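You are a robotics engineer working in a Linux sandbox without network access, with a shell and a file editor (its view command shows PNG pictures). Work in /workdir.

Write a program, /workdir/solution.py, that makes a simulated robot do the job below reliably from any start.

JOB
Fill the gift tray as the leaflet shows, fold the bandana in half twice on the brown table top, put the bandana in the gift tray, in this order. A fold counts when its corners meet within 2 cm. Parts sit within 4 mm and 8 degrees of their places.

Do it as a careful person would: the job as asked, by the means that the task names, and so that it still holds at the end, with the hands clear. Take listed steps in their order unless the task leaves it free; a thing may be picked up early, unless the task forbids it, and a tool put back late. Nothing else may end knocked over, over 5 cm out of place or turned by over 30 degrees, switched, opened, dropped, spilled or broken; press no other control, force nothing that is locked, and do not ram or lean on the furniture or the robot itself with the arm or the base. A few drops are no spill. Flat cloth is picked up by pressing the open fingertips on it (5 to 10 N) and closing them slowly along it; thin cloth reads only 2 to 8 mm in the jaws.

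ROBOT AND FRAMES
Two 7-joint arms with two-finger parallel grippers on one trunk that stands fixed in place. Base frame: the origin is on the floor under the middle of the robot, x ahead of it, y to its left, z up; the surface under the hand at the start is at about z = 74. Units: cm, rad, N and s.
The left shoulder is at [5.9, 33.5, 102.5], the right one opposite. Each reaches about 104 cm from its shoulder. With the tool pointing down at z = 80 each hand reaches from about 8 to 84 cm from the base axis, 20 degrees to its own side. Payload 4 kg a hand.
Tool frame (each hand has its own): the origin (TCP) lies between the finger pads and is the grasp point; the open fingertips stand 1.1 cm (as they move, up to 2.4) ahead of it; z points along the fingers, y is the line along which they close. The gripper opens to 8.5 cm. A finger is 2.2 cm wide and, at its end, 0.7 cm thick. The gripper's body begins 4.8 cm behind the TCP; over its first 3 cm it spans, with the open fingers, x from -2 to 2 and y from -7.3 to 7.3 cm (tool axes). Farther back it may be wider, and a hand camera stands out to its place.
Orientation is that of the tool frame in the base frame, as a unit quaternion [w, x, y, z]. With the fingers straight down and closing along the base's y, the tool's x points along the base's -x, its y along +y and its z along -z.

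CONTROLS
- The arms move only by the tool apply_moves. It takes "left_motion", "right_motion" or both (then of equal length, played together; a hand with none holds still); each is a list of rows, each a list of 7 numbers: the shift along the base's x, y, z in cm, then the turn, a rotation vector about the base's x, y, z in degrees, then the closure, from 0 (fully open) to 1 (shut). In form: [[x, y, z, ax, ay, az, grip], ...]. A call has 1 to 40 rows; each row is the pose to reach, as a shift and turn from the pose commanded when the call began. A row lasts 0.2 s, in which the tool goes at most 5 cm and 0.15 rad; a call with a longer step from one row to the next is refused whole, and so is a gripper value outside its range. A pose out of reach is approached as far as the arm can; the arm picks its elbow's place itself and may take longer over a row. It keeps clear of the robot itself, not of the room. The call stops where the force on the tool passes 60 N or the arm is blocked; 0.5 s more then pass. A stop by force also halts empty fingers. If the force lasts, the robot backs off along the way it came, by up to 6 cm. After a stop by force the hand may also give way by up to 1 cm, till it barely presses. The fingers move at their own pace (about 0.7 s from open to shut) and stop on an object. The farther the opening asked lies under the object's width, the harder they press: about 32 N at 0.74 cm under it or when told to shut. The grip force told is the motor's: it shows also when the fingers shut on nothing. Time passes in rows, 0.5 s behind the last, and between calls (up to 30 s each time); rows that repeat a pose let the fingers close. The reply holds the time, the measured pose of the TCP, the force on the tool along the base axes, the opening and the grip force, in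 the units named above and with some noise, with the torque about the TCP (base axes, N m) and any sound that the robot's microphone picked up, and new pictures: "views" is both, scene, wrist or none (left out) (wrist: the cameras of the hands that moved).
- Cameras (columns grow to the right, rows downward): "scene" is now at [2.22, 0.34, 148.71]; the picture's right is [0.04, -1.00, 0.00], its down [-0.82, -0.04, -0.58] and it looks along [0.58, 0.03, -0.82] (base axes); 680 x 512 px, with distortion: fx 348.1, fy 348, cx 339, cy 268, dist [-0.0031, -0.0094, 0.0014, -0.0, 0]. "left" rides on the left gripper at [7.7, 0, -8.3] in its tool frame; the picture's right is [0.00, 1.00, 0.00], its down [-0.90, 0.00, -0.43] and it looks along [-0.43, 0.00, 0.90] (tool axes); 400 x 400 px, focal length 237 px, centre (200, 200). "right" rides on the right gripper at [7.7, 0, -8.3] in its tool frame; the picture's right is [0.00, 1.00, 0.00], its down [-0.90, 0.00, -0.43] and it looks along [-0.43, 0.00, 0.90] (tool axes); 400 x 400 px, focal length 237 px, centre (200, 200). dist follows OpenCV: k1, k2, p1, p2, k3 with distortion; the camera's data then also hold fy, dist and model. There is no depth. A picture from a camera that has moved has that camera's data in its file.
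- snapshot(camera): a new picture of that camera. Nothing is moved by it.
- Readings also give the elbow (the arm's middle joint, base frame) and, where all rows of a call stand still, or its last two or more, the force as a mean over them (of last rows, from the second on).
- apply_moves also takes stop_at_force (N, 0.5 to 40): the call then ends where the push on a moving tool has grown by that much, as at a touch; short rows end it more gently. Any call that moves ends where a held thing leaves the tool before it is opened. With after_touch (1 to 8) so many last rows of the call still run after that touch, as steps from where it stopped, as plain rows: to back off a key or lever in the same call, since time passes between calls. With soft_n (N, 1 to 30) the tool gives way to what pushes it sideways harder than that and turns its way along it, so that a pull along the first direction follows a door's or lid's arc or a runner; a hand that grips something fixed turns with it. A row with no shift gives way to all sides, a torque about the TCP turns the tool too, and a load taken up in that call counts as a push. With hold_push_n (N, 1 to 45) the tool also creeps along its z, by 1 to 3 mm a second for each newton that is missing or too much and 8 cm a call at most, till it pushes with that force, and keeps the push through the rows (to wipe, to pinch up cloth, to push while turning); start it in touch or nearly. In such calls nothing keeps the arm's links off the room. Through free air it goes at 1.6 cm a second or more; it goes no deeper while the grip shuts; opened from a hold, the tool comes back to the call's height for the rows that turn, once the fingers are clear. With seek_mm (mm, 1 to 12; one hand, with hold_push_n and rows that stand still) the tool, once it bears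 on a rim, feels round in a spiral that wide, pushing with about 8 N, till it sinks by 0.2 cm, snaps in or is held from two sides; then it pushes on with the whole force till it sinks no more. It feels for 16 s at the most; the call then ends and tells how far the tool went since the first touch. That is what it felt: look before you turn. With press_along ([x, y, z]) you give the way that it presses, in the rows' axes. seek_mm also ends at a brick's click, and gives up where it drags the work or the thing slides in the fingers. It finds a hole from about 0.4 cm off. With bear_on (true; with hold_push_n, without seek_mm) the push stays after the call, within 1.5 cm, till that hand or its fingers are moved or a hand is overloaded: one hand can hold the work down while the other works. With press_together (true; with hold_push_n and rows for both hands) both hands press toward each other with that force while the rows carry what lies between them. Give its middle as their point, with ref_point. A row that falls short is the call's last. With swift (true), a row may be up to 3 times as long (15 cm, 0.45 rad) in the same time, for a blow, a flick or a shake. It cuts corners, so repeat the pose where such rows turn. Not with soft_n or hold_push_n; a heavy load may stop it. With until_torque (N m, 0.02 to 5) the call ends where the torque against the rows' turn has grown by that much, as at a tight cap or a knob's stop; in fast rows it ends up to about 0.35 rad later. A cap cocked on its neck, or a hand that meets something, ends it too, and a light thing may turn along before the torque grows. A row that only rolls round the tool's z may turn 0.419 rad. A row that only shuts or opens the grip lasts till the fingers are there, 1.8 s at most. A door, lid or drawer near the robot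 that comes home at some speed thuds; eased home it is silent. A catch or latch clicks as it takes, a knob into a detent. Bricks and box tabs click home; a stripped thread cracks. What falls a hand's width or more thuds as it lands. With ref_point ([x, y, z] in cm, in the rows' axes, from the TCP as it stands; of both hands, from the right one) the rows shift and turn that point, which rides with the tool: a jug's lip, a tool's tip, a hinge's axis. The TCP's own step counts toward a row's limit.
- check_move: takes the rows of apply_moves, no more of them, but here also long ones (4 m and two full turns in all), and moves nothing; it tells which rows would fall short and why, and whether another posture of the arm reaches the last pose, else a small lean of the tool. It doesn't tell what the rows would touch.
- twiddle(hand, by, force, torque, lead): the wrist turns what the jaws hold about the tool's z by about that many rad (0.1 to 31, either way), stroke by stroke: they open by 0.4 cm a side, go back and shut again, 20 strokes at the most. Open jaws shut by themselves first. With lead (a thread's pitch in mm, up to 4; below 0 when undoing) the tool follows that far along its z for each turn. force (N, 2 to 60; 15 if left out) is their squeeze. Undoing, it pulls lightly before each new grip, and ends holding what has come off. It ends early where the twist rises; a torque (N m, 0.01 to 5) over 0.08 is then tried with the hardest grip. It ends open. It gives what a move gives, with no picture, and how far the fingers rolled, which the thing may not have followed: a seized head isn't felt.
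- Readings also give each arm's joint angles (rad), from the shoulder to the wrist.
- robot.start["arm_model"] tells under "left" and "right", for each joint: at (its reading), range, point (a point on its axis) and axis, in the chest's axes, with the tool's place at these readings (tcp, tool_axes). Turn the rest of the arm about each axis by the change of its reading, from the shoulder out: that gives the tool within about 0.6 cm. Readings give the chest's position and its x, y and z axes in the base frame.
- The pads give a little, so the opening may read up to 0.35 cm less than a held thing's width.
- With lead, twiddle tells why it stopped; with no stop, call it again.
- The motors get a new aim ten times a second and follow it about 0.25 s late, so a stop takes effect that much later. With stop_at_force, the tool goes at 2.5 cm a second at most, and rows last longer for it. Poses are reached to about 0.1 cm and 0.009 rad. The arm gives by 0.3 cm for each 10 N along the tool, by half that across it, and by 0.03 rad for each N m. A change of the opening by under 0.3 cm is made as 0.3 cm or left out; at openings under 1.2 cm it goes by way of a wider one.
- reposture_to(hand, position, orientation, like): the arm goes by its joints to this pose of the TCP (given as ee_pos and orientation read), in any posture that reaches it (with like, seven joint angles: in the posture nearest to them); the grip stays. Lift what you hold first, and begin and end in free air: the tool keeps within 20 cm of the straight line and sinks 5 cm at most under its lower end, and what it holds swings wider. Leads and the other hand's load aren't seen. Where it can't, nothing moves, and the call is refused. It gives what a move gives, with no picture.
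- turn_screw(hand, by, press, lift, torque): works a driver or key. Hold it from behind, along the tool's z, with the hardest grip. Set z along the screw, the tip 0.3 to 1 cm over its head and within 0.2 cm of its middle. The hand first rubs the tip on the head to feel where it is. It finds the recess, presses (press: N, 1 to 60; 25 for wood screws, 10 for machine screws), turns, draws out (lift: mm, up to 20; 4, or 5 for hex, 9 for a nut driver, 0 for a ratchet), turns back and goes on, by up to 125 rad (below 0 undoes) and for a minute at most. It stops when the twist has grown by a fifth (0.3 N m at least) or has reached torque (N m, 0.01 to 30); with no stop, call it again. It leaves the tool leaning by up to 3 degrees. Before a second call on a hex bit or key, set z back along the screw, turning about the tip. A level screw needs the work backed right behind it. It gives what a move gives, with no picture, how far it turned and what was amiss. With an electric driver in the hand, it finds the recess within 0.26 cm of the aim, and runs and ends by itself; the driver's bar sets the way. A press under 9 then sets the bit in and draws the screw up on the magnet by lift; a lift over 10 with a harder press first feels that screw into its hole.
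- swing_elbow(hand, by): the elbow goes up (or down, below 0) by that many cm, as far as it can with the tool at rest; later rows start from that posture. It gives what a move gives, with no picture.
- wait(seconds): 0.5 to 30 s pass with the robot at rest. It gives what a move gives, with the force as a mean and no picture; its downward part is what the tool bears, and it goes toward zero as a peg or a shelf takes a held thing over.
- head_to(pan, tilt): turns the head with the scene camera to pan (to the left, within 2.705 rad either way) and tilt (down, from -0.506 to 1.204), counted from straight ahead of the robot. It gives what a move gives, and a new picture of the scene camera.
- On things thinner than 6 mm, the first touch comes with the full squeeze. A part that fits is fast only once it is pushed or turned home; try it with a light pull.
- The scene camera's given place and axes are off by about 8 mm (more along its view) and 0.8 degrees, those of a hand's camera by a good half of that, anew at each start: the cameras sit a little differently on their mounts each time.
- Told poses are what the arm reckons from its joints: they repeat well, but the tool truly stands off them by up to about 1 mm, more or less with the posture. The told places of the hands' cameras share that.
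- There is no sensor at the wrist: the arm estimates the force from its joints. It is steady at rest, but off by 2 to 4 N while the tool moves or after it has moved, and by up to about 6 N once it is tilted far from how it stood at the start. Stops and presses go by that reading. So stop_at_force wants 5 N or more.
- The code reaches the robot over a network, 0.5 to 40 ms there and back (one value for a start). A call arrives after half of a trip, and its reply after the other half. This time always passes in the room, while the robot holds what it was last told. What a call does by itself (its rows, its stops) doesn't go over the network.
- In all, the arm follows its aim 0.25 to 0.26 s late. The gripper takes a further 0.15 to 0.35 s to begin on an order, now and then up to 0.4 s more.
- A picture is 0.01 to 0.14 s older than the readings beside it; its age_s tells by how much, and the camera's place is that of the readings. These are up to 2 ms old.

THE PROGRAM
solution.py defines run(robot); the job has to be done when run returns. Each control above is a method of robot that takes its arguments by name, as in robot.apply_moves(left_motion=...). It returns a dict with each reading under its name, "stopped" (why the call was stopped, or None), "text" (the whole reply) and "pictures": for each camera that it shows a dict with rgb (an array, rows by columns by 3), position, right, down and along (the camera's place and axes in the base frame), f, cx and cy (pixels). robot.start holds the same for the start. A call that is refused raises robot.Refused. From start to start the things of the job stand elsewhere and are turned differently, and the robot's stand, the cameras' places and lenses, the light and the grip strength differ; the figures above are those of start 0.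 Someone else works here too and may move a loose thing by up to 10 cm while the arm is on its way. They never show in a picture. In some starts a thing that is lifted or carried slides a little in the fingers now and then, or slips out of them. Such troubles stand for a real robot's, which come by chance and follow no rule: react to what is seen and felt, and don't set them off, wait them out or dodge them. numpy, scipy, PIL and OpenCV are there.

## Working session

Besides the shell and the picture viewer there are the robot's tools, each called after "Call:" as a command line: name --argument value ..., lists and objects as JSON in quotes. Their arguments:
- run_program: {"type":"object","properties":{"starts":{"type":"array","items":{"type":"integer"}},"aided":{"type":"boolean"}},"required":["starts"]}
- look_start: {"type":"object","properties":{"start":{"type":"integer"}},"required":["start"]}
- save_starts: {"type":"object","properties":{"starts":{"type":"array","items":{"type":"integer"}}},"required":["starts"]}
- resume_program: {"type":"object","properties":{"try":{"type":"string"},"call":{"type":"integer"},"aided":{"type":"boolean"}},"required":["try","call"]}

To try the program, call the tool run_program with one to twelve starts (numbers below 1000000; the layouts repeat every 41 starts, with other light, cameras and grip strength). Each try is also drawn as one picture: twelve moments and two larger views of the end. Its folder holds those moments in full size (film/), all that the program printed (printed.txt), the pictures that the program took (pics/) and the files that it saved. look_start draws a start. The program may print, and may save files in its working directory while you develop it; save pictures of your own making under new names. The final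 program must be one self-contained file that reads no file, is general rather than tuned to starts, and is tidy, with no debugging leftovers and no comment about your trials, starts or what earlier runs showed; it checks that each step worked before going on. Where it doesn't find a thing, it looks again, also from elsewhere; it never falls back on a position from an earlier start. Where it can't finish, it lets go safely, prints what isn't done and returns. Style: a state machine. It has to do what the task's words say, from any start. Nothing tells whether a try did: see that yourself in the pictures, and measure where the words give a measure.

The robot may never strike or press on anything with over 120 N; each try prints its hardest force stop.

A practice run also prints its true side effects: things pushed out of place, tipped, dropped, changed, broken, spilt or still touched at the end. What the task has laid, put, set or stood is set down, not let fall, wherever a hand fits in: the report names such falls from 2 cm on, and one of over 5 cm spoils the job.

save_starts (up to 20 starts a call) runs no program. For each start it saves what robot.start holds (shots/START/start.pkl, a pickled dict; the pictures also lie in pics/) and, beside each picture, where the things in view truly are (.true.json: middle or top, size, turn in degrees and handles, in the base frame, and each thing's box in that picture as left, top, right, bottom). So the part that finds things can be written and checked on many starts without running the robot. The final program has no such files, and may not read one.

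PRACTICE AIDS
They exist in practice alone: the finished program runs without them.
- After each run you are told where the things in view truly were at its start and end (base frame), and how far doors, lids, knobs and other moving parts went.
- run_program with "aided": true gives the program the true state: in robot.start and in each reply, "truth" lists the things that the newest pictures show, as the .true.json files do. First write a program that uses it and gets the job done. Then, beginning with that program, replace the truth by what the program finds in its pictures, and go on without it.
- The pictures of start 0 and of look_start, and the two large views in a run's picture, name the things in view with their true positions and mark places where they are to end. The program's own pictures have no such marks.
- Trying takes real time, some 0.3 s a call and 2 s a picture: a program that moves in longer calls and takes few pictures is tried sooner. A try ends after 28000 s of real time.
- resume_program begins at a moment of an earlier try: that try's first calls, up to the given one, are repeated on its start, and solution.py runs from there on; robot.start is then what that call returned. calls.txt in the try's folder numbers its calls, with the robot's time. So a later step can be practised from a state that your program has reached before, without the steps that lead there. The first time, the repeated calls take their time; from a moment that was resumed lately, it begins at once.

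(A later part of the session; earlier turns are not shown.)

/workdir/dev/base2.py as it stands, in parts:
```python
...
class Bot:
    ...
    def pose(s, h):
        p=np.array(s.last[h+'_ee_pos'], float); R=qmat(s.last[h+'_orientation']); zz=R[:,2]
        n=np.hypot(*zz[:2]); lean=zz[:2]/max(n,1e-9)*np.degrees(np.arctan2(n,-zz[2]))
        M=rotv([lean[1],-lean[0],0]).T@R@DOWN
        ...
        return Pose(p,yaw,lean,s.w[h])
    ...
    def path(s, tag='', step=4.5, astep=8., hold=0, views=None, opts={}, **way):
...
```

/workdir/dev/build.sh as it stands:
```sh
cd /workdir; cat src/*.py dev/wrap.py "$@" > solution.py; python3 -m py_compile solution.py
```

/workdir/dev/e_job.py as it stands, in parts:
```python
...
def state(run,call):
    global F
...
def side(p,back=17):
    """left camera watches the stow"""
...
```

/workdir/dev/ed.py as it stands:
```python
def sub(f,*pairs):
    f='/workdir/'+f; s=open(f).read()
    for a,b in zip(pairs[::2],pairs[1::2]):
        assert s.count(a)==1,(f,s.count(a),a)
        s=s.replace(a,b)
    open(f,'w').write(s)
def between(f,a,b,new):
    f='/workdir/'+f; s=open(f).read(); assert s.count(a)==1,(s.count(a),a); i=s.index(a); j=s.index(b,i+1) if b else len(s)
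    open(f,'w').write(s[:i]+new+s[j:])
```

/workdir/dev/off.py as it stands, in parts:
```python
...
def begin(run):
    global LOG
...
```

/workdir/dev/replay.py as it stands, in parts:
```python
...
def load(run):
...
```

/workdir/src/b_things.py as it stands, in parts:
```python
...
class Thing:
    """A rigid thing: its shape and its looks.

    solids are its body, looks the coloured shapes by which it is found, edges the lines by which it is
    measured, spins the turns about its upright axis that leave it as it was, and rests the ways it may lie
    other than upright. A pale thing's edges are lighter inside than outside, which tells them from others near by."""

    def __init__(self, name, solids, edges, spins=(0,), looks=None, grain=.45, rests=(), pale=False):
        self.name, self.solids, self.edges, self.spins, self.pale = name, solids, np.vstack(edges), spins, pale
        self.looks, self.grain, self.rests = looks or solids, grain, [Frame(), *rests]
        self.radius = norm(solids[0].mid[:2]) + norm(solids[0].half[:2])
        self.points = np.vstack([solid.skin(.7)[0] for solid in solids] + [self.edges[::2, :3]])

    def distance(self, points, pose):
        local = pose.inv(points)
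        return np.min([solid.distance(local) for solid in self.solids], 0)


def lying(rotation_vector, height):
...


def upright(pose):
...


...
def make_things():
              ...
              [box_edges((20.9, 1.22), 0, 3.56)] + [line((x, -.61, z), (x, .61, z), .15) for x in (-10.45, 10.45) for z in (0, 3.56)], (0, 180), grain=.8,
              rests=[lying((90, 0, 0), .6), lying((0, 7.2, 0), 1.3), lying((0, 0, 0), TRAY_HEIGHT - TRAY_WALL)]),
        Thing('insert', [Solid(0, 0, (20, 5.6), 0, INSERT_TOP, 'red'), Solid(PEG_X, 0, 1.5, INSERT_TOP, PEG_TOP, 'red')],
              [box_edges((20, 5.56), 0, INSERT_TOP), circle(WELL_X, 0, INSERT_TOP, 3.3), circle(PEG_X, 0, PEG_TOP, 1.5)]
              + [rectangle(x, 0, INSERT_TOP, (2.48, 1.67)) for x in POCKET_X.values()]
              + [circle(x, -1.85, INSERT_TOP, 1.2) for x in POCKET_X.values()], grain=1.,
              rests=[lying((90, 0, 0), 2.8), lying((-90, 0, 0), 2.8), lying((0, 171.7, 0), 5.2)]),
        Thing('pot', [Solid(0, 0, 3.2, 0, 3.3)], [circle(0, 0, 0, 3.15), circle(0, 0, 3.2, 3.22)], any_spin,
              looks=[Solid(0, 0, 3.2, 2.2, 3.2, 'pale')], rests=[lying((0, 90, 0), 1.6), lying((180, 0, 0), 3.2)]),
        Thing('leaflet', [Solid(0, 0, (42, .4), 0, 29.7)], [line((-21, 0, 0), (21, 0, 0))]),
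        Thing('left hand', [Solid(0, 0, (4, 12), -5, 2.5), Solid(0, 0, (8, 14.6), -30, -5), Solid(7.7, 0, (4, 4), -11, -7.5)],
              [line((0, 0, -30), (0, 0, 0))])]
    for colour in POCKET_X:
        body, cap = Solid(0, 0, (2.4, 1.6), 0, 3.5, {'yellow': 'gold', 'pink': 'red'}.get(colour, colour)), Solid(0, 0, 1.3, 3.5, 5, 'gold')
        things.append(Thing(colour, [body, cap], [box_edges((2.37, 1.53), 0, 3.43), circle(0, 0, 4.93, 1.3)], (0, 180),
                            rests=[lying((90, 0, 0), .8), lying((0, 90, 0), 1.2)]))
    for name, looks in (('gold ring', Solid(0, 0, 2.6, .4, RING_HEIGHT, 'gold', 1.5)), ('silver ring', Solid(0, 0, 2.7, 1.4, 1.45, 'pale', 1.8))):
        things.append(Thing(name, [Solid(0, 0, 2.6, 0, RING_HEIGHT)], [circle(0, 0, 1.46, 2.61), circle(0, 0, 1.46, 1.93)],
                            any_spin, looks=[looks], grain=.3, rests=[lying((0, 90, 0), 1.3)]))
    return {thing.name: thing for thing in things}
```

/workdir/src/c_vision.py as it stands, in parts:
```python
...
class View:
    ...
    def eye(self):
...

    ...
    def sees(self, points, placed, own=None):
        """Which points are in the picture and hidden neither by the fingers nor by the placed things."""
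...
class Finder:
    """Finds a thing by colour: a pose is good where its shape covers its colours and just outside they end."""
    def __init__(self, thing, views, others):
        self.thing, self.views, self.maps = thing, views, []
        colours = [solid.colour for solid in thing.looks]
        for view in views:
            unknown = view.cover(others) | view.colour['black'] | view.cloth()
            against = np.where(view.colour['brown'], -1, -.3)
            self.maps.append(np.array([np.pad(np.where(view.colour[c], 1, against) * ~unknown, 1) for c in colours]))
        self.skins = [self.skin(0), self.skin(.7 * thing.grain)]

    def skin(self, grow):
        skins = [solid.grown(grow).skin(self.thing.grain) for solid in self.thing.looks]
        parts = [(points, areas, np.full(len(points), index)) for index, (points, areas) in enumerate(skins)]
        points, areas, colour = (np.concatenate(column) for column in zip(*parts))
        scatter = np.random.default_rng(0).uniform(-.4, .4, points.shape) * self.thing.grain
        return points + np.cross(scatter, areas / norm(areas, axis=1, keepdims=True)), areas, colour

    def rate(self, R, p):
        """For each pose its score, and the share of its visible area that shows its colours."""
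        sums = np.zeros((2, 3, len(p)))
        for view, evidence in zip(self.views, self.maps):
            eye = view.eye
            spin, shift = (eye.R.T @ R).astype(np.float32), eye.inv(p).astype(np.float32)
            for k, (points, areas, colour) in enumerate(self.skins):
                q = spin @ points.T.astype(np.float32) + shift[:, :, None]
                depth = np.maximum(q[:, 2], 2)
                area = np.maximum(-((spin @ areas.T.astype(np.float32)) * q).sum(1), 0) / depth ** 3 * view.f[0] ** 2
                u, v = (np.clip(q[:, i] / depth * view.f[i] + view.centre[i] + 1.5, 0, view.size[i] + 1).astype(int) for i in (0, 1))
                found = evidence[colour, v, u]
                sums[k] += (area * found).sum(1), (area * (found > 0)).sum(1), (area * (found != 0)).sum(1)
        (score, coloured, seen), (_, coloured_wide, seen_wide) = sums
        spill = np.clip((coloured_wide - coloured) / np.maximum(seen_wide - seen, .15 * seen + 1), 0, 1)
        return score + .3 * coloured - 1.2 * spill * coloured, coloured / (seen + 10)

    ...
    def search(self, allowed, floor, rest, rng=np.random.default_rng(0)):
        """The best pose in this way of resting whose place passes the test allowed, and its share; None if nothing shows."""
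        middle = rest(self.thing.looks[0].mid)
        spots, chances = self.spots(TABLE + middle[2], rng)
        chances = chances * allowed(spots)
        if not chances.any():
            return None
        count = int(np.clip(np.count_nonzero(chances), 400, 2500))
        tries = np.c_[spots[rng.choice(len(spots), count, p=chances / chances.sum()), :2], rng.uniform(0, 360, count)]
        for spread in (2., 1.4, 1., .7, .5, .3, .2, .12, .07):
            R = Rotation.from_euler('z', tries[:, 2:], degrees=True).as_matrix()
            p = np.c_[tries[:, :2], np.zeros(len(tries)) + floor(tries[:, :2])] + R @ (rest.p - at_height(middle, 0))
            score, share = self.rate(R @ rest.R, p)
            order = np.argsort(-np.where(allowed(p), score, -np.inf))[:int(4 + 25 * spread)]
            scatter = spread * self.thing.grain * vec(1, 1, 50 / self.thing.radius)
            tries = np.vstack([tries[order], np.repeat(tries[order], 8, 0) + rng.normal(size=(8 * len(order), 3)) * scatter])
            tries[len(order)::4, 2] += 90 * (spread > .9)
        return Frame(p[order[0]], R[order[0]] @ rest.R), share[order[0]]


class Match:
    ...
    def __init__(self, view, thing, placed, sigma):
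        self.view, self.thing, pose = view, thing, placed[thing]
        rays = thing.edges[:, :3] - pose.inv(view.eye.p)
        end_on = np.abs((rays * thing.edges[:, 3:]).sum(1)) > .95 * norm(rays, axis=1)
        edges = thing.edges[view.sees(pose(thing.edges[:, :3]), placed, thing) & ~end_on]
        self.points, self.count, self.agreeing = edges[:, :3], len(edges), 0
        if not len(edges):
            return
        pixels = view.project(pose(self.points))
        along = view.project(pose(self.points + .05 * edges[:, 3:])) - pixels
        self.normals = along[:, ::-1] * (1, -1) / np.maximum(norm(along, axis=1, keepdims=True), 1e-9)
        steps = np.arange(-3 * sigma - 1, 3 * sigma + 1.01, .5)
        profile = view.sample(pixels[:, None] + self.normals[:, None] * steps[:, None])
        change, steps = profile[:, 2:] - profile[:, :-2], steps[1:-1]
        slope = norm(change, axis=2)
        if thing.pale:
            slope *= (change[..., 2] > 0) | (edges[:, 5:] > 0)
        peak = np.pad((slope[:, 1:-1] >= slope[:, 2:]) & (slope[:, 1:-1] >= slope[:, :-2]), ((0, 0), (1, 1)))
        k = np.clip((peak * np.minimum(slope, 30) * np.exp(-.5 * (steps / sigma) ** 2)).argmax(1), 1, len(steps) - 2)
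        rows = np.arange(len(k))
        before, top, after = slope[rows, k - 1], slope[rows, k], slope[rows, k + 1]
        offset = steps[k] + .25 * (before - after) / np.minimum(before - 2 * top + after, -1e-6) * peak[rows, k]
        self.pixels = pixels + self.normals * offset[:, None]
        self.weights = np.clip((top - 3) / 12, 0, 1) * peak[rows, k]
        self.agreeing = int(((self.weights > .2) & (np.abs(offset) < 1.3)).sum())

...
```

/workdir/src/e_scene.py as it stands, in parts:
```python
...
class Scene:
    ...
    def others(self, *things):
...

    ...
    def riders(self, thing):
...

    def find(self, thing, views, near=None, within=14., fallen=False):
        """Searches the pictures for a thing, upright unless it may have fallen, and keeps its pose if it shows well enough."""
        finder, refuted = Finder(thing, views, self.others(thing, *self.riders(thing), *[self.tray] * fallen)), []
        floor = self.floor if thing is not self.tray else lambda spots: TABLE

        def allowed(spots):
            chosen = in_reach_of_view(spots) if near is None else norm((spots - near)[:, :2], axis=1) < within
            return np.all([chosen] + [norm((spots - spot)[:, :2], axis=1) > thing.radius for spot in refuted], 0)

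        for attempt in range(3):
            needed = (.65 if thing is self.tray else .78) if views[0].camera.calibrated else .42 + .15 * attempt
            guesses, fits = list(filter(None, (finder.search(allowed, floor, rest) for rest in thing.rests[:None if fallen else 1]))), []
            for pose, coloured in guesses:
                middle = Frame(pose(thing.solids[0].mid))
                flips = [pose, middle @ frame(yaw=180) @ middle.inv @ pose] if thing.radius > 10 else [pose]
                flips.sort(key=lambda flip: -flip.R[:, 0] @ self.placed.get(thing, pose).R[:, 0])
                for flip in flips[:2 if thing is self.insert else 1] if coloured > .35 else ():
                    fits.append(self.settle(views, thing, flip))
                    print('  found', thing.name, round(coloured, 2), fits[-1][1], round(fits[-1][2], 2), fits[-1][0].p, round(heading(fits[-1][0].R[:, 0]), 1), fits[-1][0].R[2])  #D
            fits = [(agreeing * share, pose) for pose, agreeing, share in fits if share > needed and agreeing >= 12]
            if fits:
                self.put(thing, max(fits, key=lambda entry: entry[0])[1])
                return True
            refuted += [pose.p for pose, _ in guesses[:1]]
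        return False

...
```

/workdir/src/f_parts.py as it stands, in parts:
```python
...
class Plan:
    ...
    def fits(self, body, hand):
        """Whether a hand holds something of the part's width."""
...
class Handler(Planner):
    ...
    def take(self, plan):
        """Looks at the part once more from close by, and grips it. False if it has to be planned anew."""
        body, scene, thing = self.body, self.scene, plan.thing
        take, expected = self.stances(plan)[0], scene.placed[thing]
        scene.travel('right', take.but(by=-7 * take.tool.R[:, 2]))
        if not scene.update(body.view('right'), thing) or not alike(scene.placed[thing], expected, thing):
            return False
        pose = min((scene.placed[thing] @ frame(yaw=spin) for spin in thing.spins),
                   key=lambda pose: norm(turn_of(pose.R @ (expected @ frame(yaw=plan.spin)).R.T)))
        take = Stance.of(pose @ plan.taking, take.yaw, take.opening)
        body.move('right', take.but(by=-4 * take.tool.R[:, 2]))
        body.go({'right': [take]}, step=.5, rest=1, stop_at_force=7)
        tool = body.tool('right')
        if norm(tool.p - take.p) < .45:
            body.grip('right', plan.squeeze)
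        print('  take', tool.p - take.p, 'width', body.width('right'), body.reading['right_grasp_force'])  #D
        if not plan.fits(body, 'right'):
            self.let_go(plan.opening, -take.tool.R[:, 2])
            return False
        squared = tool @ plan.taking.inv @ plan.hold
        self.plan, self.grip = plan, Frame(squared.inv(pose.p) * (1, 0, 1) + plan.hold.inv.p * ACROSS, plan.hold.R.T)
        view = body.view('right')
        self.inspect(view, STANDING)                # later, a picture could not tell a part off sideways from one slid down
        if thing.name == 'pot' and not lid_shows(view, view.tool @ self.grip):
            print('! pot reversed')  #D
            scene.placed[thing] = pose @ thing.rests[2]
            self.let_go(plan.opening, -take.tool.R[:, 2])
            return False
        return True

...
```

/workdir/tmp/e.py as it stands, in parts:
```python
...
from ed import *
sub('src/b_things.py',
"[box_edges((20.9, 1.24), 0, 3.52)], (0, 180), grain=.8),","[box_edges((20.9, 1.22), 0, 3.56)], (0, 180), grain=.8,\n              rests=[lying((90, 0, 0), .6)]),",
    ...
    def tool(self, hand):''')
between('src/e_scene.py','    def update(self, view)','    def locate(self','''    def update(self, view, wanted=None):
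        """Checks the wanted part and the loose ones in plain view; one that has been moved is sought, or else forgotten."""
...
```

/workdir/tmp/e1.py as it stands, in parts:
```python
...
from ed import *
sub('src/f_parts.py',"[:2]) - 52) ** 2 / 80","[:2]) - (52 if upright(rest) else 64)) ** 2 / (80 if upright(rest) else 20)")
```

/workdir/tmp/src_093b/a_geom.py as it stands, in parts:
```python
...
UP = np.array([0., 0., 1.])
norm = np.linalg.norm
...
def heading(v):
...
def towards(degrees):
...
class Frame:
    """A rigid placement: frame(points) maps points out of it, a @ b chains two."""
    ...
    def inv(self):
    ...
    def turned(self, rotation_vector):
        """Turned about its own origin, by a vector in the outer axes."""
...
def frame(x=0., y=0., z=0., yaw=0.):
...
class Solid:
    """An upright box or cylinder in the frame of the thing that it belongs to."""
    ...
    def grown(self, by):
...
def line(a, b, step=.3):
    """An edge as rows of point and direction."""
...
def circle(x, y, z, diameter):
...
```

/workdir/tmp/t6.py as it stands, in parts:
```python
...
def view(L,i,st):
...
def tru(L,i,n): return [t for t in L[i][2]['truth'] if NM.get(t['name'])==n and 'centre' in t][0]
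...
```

View /workdir/tmp/m1.png

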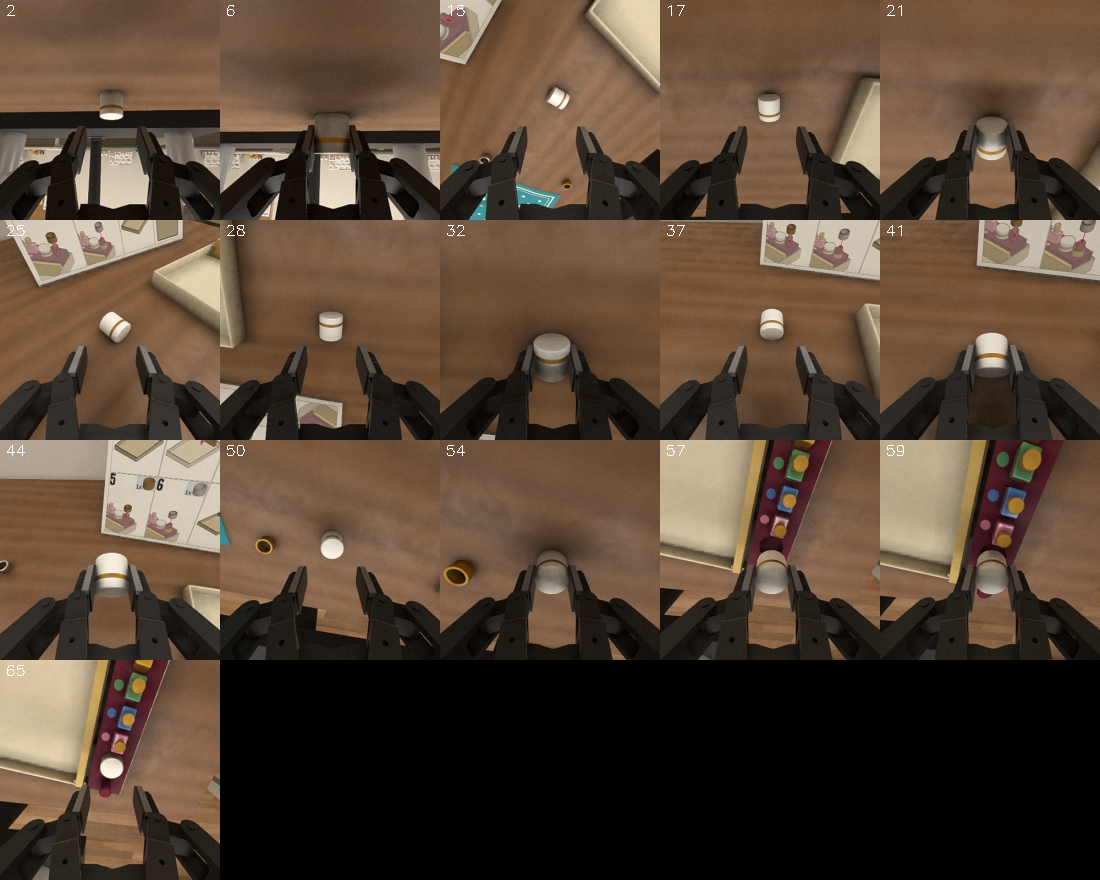

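```bash
cd /workdir && python3 - <<'E'
import sys; sys.path.insert(0,'dev')
from ed import *
sub('src/b_things.py',
"""    other than upright. A pale thing's edges are lighter inside than outside, which tells them from others near by.\"\"\"

    def __init__(self, name, solids, edges, spins=(0,), looks=None, grain=.45, rests=(), pale=False):
        self.name, self.solids, self.edges, self.spins, self.pale = name, solids, np.vstack(edges), spins, pale
""","""    other than upright. hoops are further edges of a round thing that show when it lies on its side.
    A pale thing's edges are lighter inside than outside, which tells them from others near by.\"\"\"

    def __init__(self, name, solids, edges, spins=(0,), looks=None, grain=.45, rests=(), hoops=(), pale=False):
        self.name, self.solids, self.edges, self.spins, self.hoops, self.pale = name, solids, np.vstack(edges), spins, hoops, pale
""",
"""    def distance(self, points, pose):
""","""    def on_its_flank(self, pose):
        return self.solids[0].round and abs(pose.R[2, 2]) < .6

    def looks_in(self, pose):
        radius, _, half = self.solids[0].half
        return [Solid(0, 0, 2 * radius, 0, 2 * half, self.looks[0].colour)] if self.on_its_flank(pose) else self.looks

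    def edges_in(self, pose, eye):
        if not self.on_its_flank(pose):
            return self.edges
        local, (radius, _, half) = pose.inv(eye), self.solids[0].half
        spread = np.degrees(np.arccos(radius / max(norm(local[:2]), radius)))
        feet = [radius * towards(heading(local) + side * spread) for side in (1, -1)]
        return np.vstack([self.edges, *self.hoops, *(line(foot, foot + 2 * half * UP, .15) for foot in feet)])

    def distance(self, points, pose):
""",
"rests=[lying((0, 90, 0), 1.6), lying((180, 0, 0), 3.2)]),","rests=[lying((0, 90, 0), 1.6)],\n              hoops=[circle(0, 0, z, 3.2) for z in (2.08, 2.44)]),",
"rests=[lying((0, 90, 0), 1.3)]))","rests=[lying((0, 90, 0), 1.3)],\n                            hoops=[circle(0, 0, .02, 2.61), circle(0, 0, .02, 1.93)]))")
sub('src/f_parts.py',"pose @ thing.rests[2]","pose @ lying((180, 0, 0), 3.2)")
sub('src/c_vision.py',
"""        self.skins = [self.skin(0), self.skin(.7 * thing.grain)]

    def skin(self, grow):
        skins = [solid.grown(grow).skin(self.thing.grain) for solid in self.thing.looks]
""","""
    def skin(self, looks, grow):
        skins = [solid.grown(grow).skin(self.thing.grain) for solid in looks]
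""",
"    def rate(self, R, p):","    def rate(self, skins, R, p):",
"enumerate(self.skins)","enumerate(skins)",
"""        middle = rest(self.thing.looks[0].mid)
""","""        looks = self.thing.looks_in(rest)
        middle, skins = rest(looks[0].mid), [self.skin(looks, grow) for grow in (0, .7 * self.thing.grain)]
""",
"self.rate(R @ rest.R, p)","self.rate(skins, R @ rest.R, p)",
"""        rays = thing.edges[:, :3] - pose.inv(view.eye.p)
        end_on = np.abs((rays * thing.edges[:, 3:]).sum(1)) > .95 * norm(rays, axis=1)
        edges = thing.edges[view.sees(pose(thing.edges[:, :3]), placed, thing) & ~end_on]
""","""        edges = thing.edges_in(pose, view.eye.p)
        rays = edges[:, :3] - pose.inv(view.eye.p)
        end_on = np.abs((rays * edges[:, 3:]).sum(1)) > .95 * norm(rays, axis=1)
        edges = edges[view.sees(pose(edges[:, :3]), placed, thing) & ~end_on]
""")
between('src/e_scene.py',"                middle = Frame(pose(thing.solids[0].mid))","                    fits.append(",
"""                for flip in self.readings(thing, pose) if coloured > .35 else ():
""")
sub('src/e_scene.py',"    def find(self, thing, views,",'''    def readings(self, thing, pose):
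        """The poses that a thing's colours can't tell from this one and that are worth trying: turned by a half or a quarter."""
        middle = Frame(pose(thing.solids[0].mid))
        angles = (0, 90, 180, 270) if thing.on_its_flank(pose) else (0, 180) if thing.radius > 10 else (0,)
        poses = [middle @ frame(yaw=angle) @ middle.inv @ pose for angle in angles]
        if thing.name in ('tray', 'divider'):
            return [max(poses, key=lambda turned: turned.R[:, 0] @ self.placed.get(thing, pose).R[:, 0])]
        return poses

    def find(self, thing, views,''')
E
sh dev/build.sh dev/e_job.py; cat > tmp/q3.py <<'E'
import sys,time; sys.path.insert(0,'/workdir/tmp')
from t6 import *
import off
run,base,key,name=sys.argv[1],sys.argv[2],int(sys.argv[3]),sys.argv[4]
L=load(run); S=pickle.load(open(f'/workdir/runs/{base}/states.pkl','rb')); off.begin(base)
for snap in map(int,sys.argv[5:]):
    off.state(base,key); sc=off.scene; v=view(L,snap,S[key]); t=sc.things[name]; sc.placed.pop(t,None)
    try: u=tru(L,snap,name)
    except IndexError: continue
    t0=time.time(); r=sc.find(t,[v],fallen=True); print('==',snap,r,r and (sc.placed[t](t.solids[0].mid),sc.placed[t].R[:,2]),u['centre'],u.get('tilt'),'%.1fs'%(time.time()-t0))
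E
python3 tmp/q3.py 119_start13 112_start13 140 pot 15 17 25 28 37 50 | cut -c1-100; python3 tmp/q3.py 120_start13 112_start13 156 'gold ring' $(grep snaps runs/120_start13/calls.log | cut -d' ' -f1 | sed -n '3,7p') | cut -c1-100
```

```text
  found pot 0.91 41 0.8 [ 62.83 -13.88  74.  ] 130.4 [ 0. -0.  1.]
  found pot 1.0 0 0.0 [ 57.49 -32.27  76.  ] 119.4 [-1. -0.  0.]
  found pot 1.0 3 0.04 [ 57.91 -30.17  76.  ] 24.9 [-1.  0. -0.]
  found pot 1.0 1 0.01 [ 55.74 -29.49  76.  ] -53.1 [-1.  0.  0.]
  found pot 1.0 2 0.02 [ 55.17 -31.58  76.  ] 24.7 [-1. -0.  0.]
== 15 True (array([ 62.83, -13.88,  75.65]), array([-0., -0.,  1.])) [62.2, -13.6, 75.6] 90 0.4s
  found pot 0.95 40 0.8 [ 62.92 -13.46  74.  ] -18.9 [-0.  0.  1.]
  found pot 0.98 2 0.18 [ 61.51 -28.3   76.  ] -16.0 [-1. -0.  0.]
  found pot 0.98 17 0.27 [ 63.02 -29.72  76.  ] 82.4 [-1.  0.  0.]
  found pot 0.98 16 0.29 [ 65.13 -28.3   76.  ] 163.8 [-1. -0.  0.]
  found pot 0.98 17 0.31 [ 63.66 -26.45  76.  ] -99.0 [-1.  0.  0.]
== 17 True (array([ 62.92, -13.46,  75.65]), array([ 0., -0.,  1.])) [62.2, -13.6, 75.6] 90 0.5s
  found pot 0.95 34 0.67 [ 62.07 -12.84  74.  ] 172.9 [-0. -0.  1.]
  found pot 0.9 125 0.94 [ 63.77 -13.42  75.6 ] -179.2 [-1. -0.  0.]
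  found pot 0.9 62 0.46 [ 61.68 -11.82  75.6 ] 94.0 [-1. -0. -0.]
  found pot 0.9 107 0.81 [ 60.54 -13.5   75.6 ] 1.7 [-1. -0.  0.]
  found pot 0.9 59 0.44 [ 61.89 -14.93  75.6 ] -85.1 [-1. -0. -0.]
== 25 True (array([ 62.12, -13.45,  75.6 ]), array([-1.  , -0.02,  0.  ])) [62.2, -13.5, 75.6] 90 0.
  found pot 0.94 34 0.67 [ 62.1  -13.49  74.  ] -38.1 [-0.  0.  1.]
  found pot 0.79 36 0.59 [ 60.85 -27.17  76.  ] 178.9 [-1.  0.  0.]
  found pot 0.79 9 0.19 [ 59.62 -25.06  76.  ] -111.5 [-1. -0.  0.]
  found pot 0.79 35 0.56 [ 57.68 -26.75  76.  ] 178.6 [-1. -0. -0.]
  found pot 0.79 26 0.36 [ 58.07 -28.21  76.  ] -115.0 [-1.  0. -0.]
  found pot 0.81 7 0.19 [ 58.52 -25.78  74.  ] -113.3 [0. 0. 1.]
  found pot 0.86 35 0.57 [ 61.06 -27.2   76.  ] 170.1 [-1. -0.  0.]
  found pot 0.86 11 0.26 [ 59.8  -25.61  76.  ] 88.7 [-1. -0. -0.]
  found pot 0.86 36 0.56 [ 57.84 -26.78  76.  ] 170.0 [-1.  0. -0.]
  found pot 0.86 13 0.21 [ 59.67 -28.67  76.  ] -94.1 [-1.  0. -0.]
  found pot 0.75 8 0.24 [ 55.82 -25.44  74.  ] -160.0 [-0.  0.  1.]
  found pot 0.87 40 0.57 [ 63.48 -27.51  76.  ] 171.1 [-1. -0.  0.]
  found pot 0.87 25 0.48 [ 62.38 -25.86  76.  ] 85.1 [-1.  0. -0.]
  found pot 0.87 39 0.54 [ 60.16 -27.08  76.  ] 170.5 [-1.  0. -0.]
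  found pot 0.87 21 0.29 [ 62.25 -28.91  76.  ] -86.0 [-1. -0. -0.]
== 28 False False [62.2, -13.5, 75.6] 90 1.4s
  found pot 0.98 16 0.55 [ 63.3 -27.1  74.4] -160.1 [-0.  0.  1.]
  found pot 0.97 50 0.76 [ 64.79 -28.03  76.  ] 173.6 [-1.  0.  0.]
  found pot 0.97 28 0.61 [ 63.72 -26.36  76.  ] 80.4 [-1. -0. -0.]
  found pot 0.97 45 0.66 [ 61.58 -27.49  76.  ] -7.7 [-1.  0.  0.]
  found pot 0.97 37 0.54 [ 62.87 -29.4   76.  ] -103.3 [-1. -0. -0.]
  found pot 0.95 34 0.67 [ 62.1  -13.32  74.  ] -161.0 [-0. -0.  1.]
  found pot 0.93 49 0.72 [ 58.86 -26.77  76.  ] -10.4 [-1. -0.  0.]
  found pot 0.93 28 0.62 [ 60.34 -29.11  76.  ] -100.9 [-1.  0. -0.]
  found pot 0.93 45 0.68 [ 62.09 -27.25  76.  ] -14.4 [-1.  0. -0.]
  found pot 0.93 22 0.54 [ 60.77 -25.97  76.  ] 79.7 [-1.  0. -0.]
  found pot 0.79 14 0.39 [ 60.37 -25.81  74.  ] -151.7 [ 0. -0.  1.]
  found pot 0.87 44 0.65 [ 59.14 -26.81  76.  ] 166.7 [-1.  0. -0.]
  found pot 0.87 31 0.67 [ 61.34 -29.47  76.  ] -81.0 [-1. -0. -0.]
  found pot 0.87 42 0.63 [ 62.34 -27.29  76.  ] 165.0 [-1. -0.  0.]
  found pot 0.87 21 0.51 [ 61.32 -25.96  76.  ] 105.4 [-1. -0. -0.]
== 37 False False [62.2, -13.5, 75.6] 90 2.4s
  found pot 0.99 50 1.0 [48.95 -2.02 74.  ] 31.1 [ 0. -0.  1.]
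  found pot 0.85 70 0.53 [47.37 -2.42 75.6 ] -166.6 [-1. -0. -0.]
  found pot 0.85 52 0.55 [48.82 -3.64 75.6 ] 94.5 [-1. -0.  0.]
  found pot 0.85 71 0.53 [50.54 -1.87 75.6 ] -174.4 [-1. -0.  0.]
  found pot 0.85 63 0.58 [48.46 -0.48 75.6 ] 93.6 [-1.  0. -0.]
== 50 True (array([48.95, -2.02, 75.65]), array([-0., -0.,  1.])) [49.0, -2.1, 75.6] 0 0.6s
  found gold ring 0.73 38 0.75 [ 60.24 -11.72  74.  ] 105.2 [-0. -0.  1.]
  found gold ring 0.85 77 0.97 [ 59.64 -11.74  75.3 ] 178.5 [-1.  0. -0.]
  found gold ring 0.85 66 0.81 [ 60.8  -12.36  75.3 ] -69.0 [-1. -0. -0.]
  found gold ring 0.85 76 0.96 [ 61.12 -11.74  75.3 ] -1.9 [-1.  0. -0.]
  found gold ring 0.85 67 0.86 [ 60.43 -10.91  75.3 ] -68.3 [-1.  0.  0.]
== 17 True (array([ 60.39, -11.74,  75.3 ]), array([ 1., -0., -0.])) [60.4, -11.8, 75.3] 90 0.7s
  found gold ring 0.7 39 0.76 [ 60.63 -11.65  74.  ] -169.2 [-0.  0.  1.]
  found gold ring 0.83 78 0.99 [ 59.69 -11.65  75.3 ] 0.5 [-1.  0.  0.]
  found gold ring 0.83 67 0.84 [ 60.56 -12.51  75.3 ] -98.5 [-1.  0. -0.]
  found gold ring 0.83 75 0.99 [ 61.17 -11.68  75.3 ] 0.7 [-1. -0. -0.]
  found gold ring 0.83 65 0.81 [ 60.72 -10.98  75.3 ] 84.7 [-1.  0. -0.]
== 19 True (array([ 60.44, -11.66,  75.3 ]), array([ 1.  , -0.02,  0.  ])) [60.4, -11.8, 75.3] 90 0.
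  found gold ring 0.66 37 0.73 [ 60.24 -11.73  74.  ] 178.3 [-0. -0.  1.]
  found gold ring 0.85 80 1.0 [ 59.64 -11.75  75.3 ] -6.9 [-1. -0.  0.]
  found gold ring 0.85 51 0.68 [ 60.12 -12.35  75.3 ] 99.4 [-1.  0.  0.]
  found gold ring 0.85 74 0.99 [ 61.13 -11.76  75.3 ] -6.9 [-1.  0. -0.]
  found gold ring 0.85 47 0.59 [ 59.95 -11.16  75.3 ] 97.3 [-1.  0. -0.]
== 21 True (array([ 60.39, -11.76,  75.3 ]), array([ 1.  , -0.01,  0.  ])) [60.4, -11.8, 75.3] 90 0.
  found gold ring 0.85 36 0.71 [ 60.35 -11.66  74.  ] 157.6 [0. 0. 1.]
  found gold ring 0.88 88 1.0 [ 61.05 -11.68  75.3 ] 0.1 [-1. -0. -0.]
  found gold ring 0.88 69 0.81 [ 60.07 -10.74  75.3 ] 103.3 [-1. -0. -0.]
  found gold ring 0.88 88 1.0 [ 59.57 -11.67  75.3 ] -0.6 [-1.  0.  0.]
  found gold ring 0.88 70 0.81 [ 60.28 -12.21  75.3 ] 102.1 [-1.  0.  0.]
== 24 True (array([ 60.3 , -11.68,  75.3 ]), array([-1.  ,  0.01, -0.  ])) [60.4, -11.8, 75.3] 90 0.
== 26 False False [60.4, -11.8, 75.3] 90 0.1s
```

```bash
cd /workdir && python3 - <<'E'
import sys; sys.path.insert(0,'dev')
from ed import *
sub('src/e_scene.py',"""        finder, refuted = Finder(thing, views, self.others(thing, *self.riders(thing), *[self.tray] * fallen)), []
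""","""        open_tray = [self.tray] if fallen and thing.looks[0].colour != 'pale' else []
        finder, refuted = Finder(thing, views, self.others(thing, *self.riders(thing), *open_tray)), []
""")
E
sh dev/build.sh dev/e_job.py; python3 tmp/q3.py 119_start13 112_start13 140 pot 15 17 25 28 37 50 | cut -c1-100 | grep ==; sh dev/build.sh; python3 tmp/sv.py 112_start10 112_start16 2>&1 | tail -30 | cut -c1-150
```

```text
== 15 True (array([ 62.12, -13.47,  75.6 ]), array([-1.  ,  0.02, -0.  ])) [62.2, -13.6, 75.6] 90 0.
== 17 True (array([ 62.16, -13.47,  75.6 ]), array([-1.  ,  0.02, -0.  ])) [62.2, -13.6, 75.6] 90 1.
== 25 True (array([ 62.12, -13.45,  75.6 ]), array([-1.  , -0.02,  0.  ])) [62.2, -13.5, 75.6] 90 0.
== 28 True (array([ 62.07, -13.42,  75.6 ]), array([-1.  , -0.02,  0.  ])) [62.2, -13.5, 75.6] 90 0.
== 37 True (array([ 62.11, -13.36,  75.6 ]), array([-1.  , -0.02, -0.  ])) [62.2, -13.5, 75.6] 90 0.
== 50 True (array([48.95, -2.02, 75.65]), array([-0., -0.,  1.])) [49.0, -2.1, 75.6] 0 0.8s
112_start10 11 insert [0.21 0.17] -0.3 divider [0.27 0.23] 0.4 tray [0.19 0.05] 0.7 pot [0.08 0.1 ] 0.0 ['0.96', '0.89', '0.98'] [] 7s
112_start16 11 insert [-0.06  0.02] 0.4 divider [-0.03  0.08] -0.2 tray [-0.09 -0.01] 0.1 pot [-0.09 -0.01] 0.0 ['0.97', '0.88', '0.97'] [] 10s
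```

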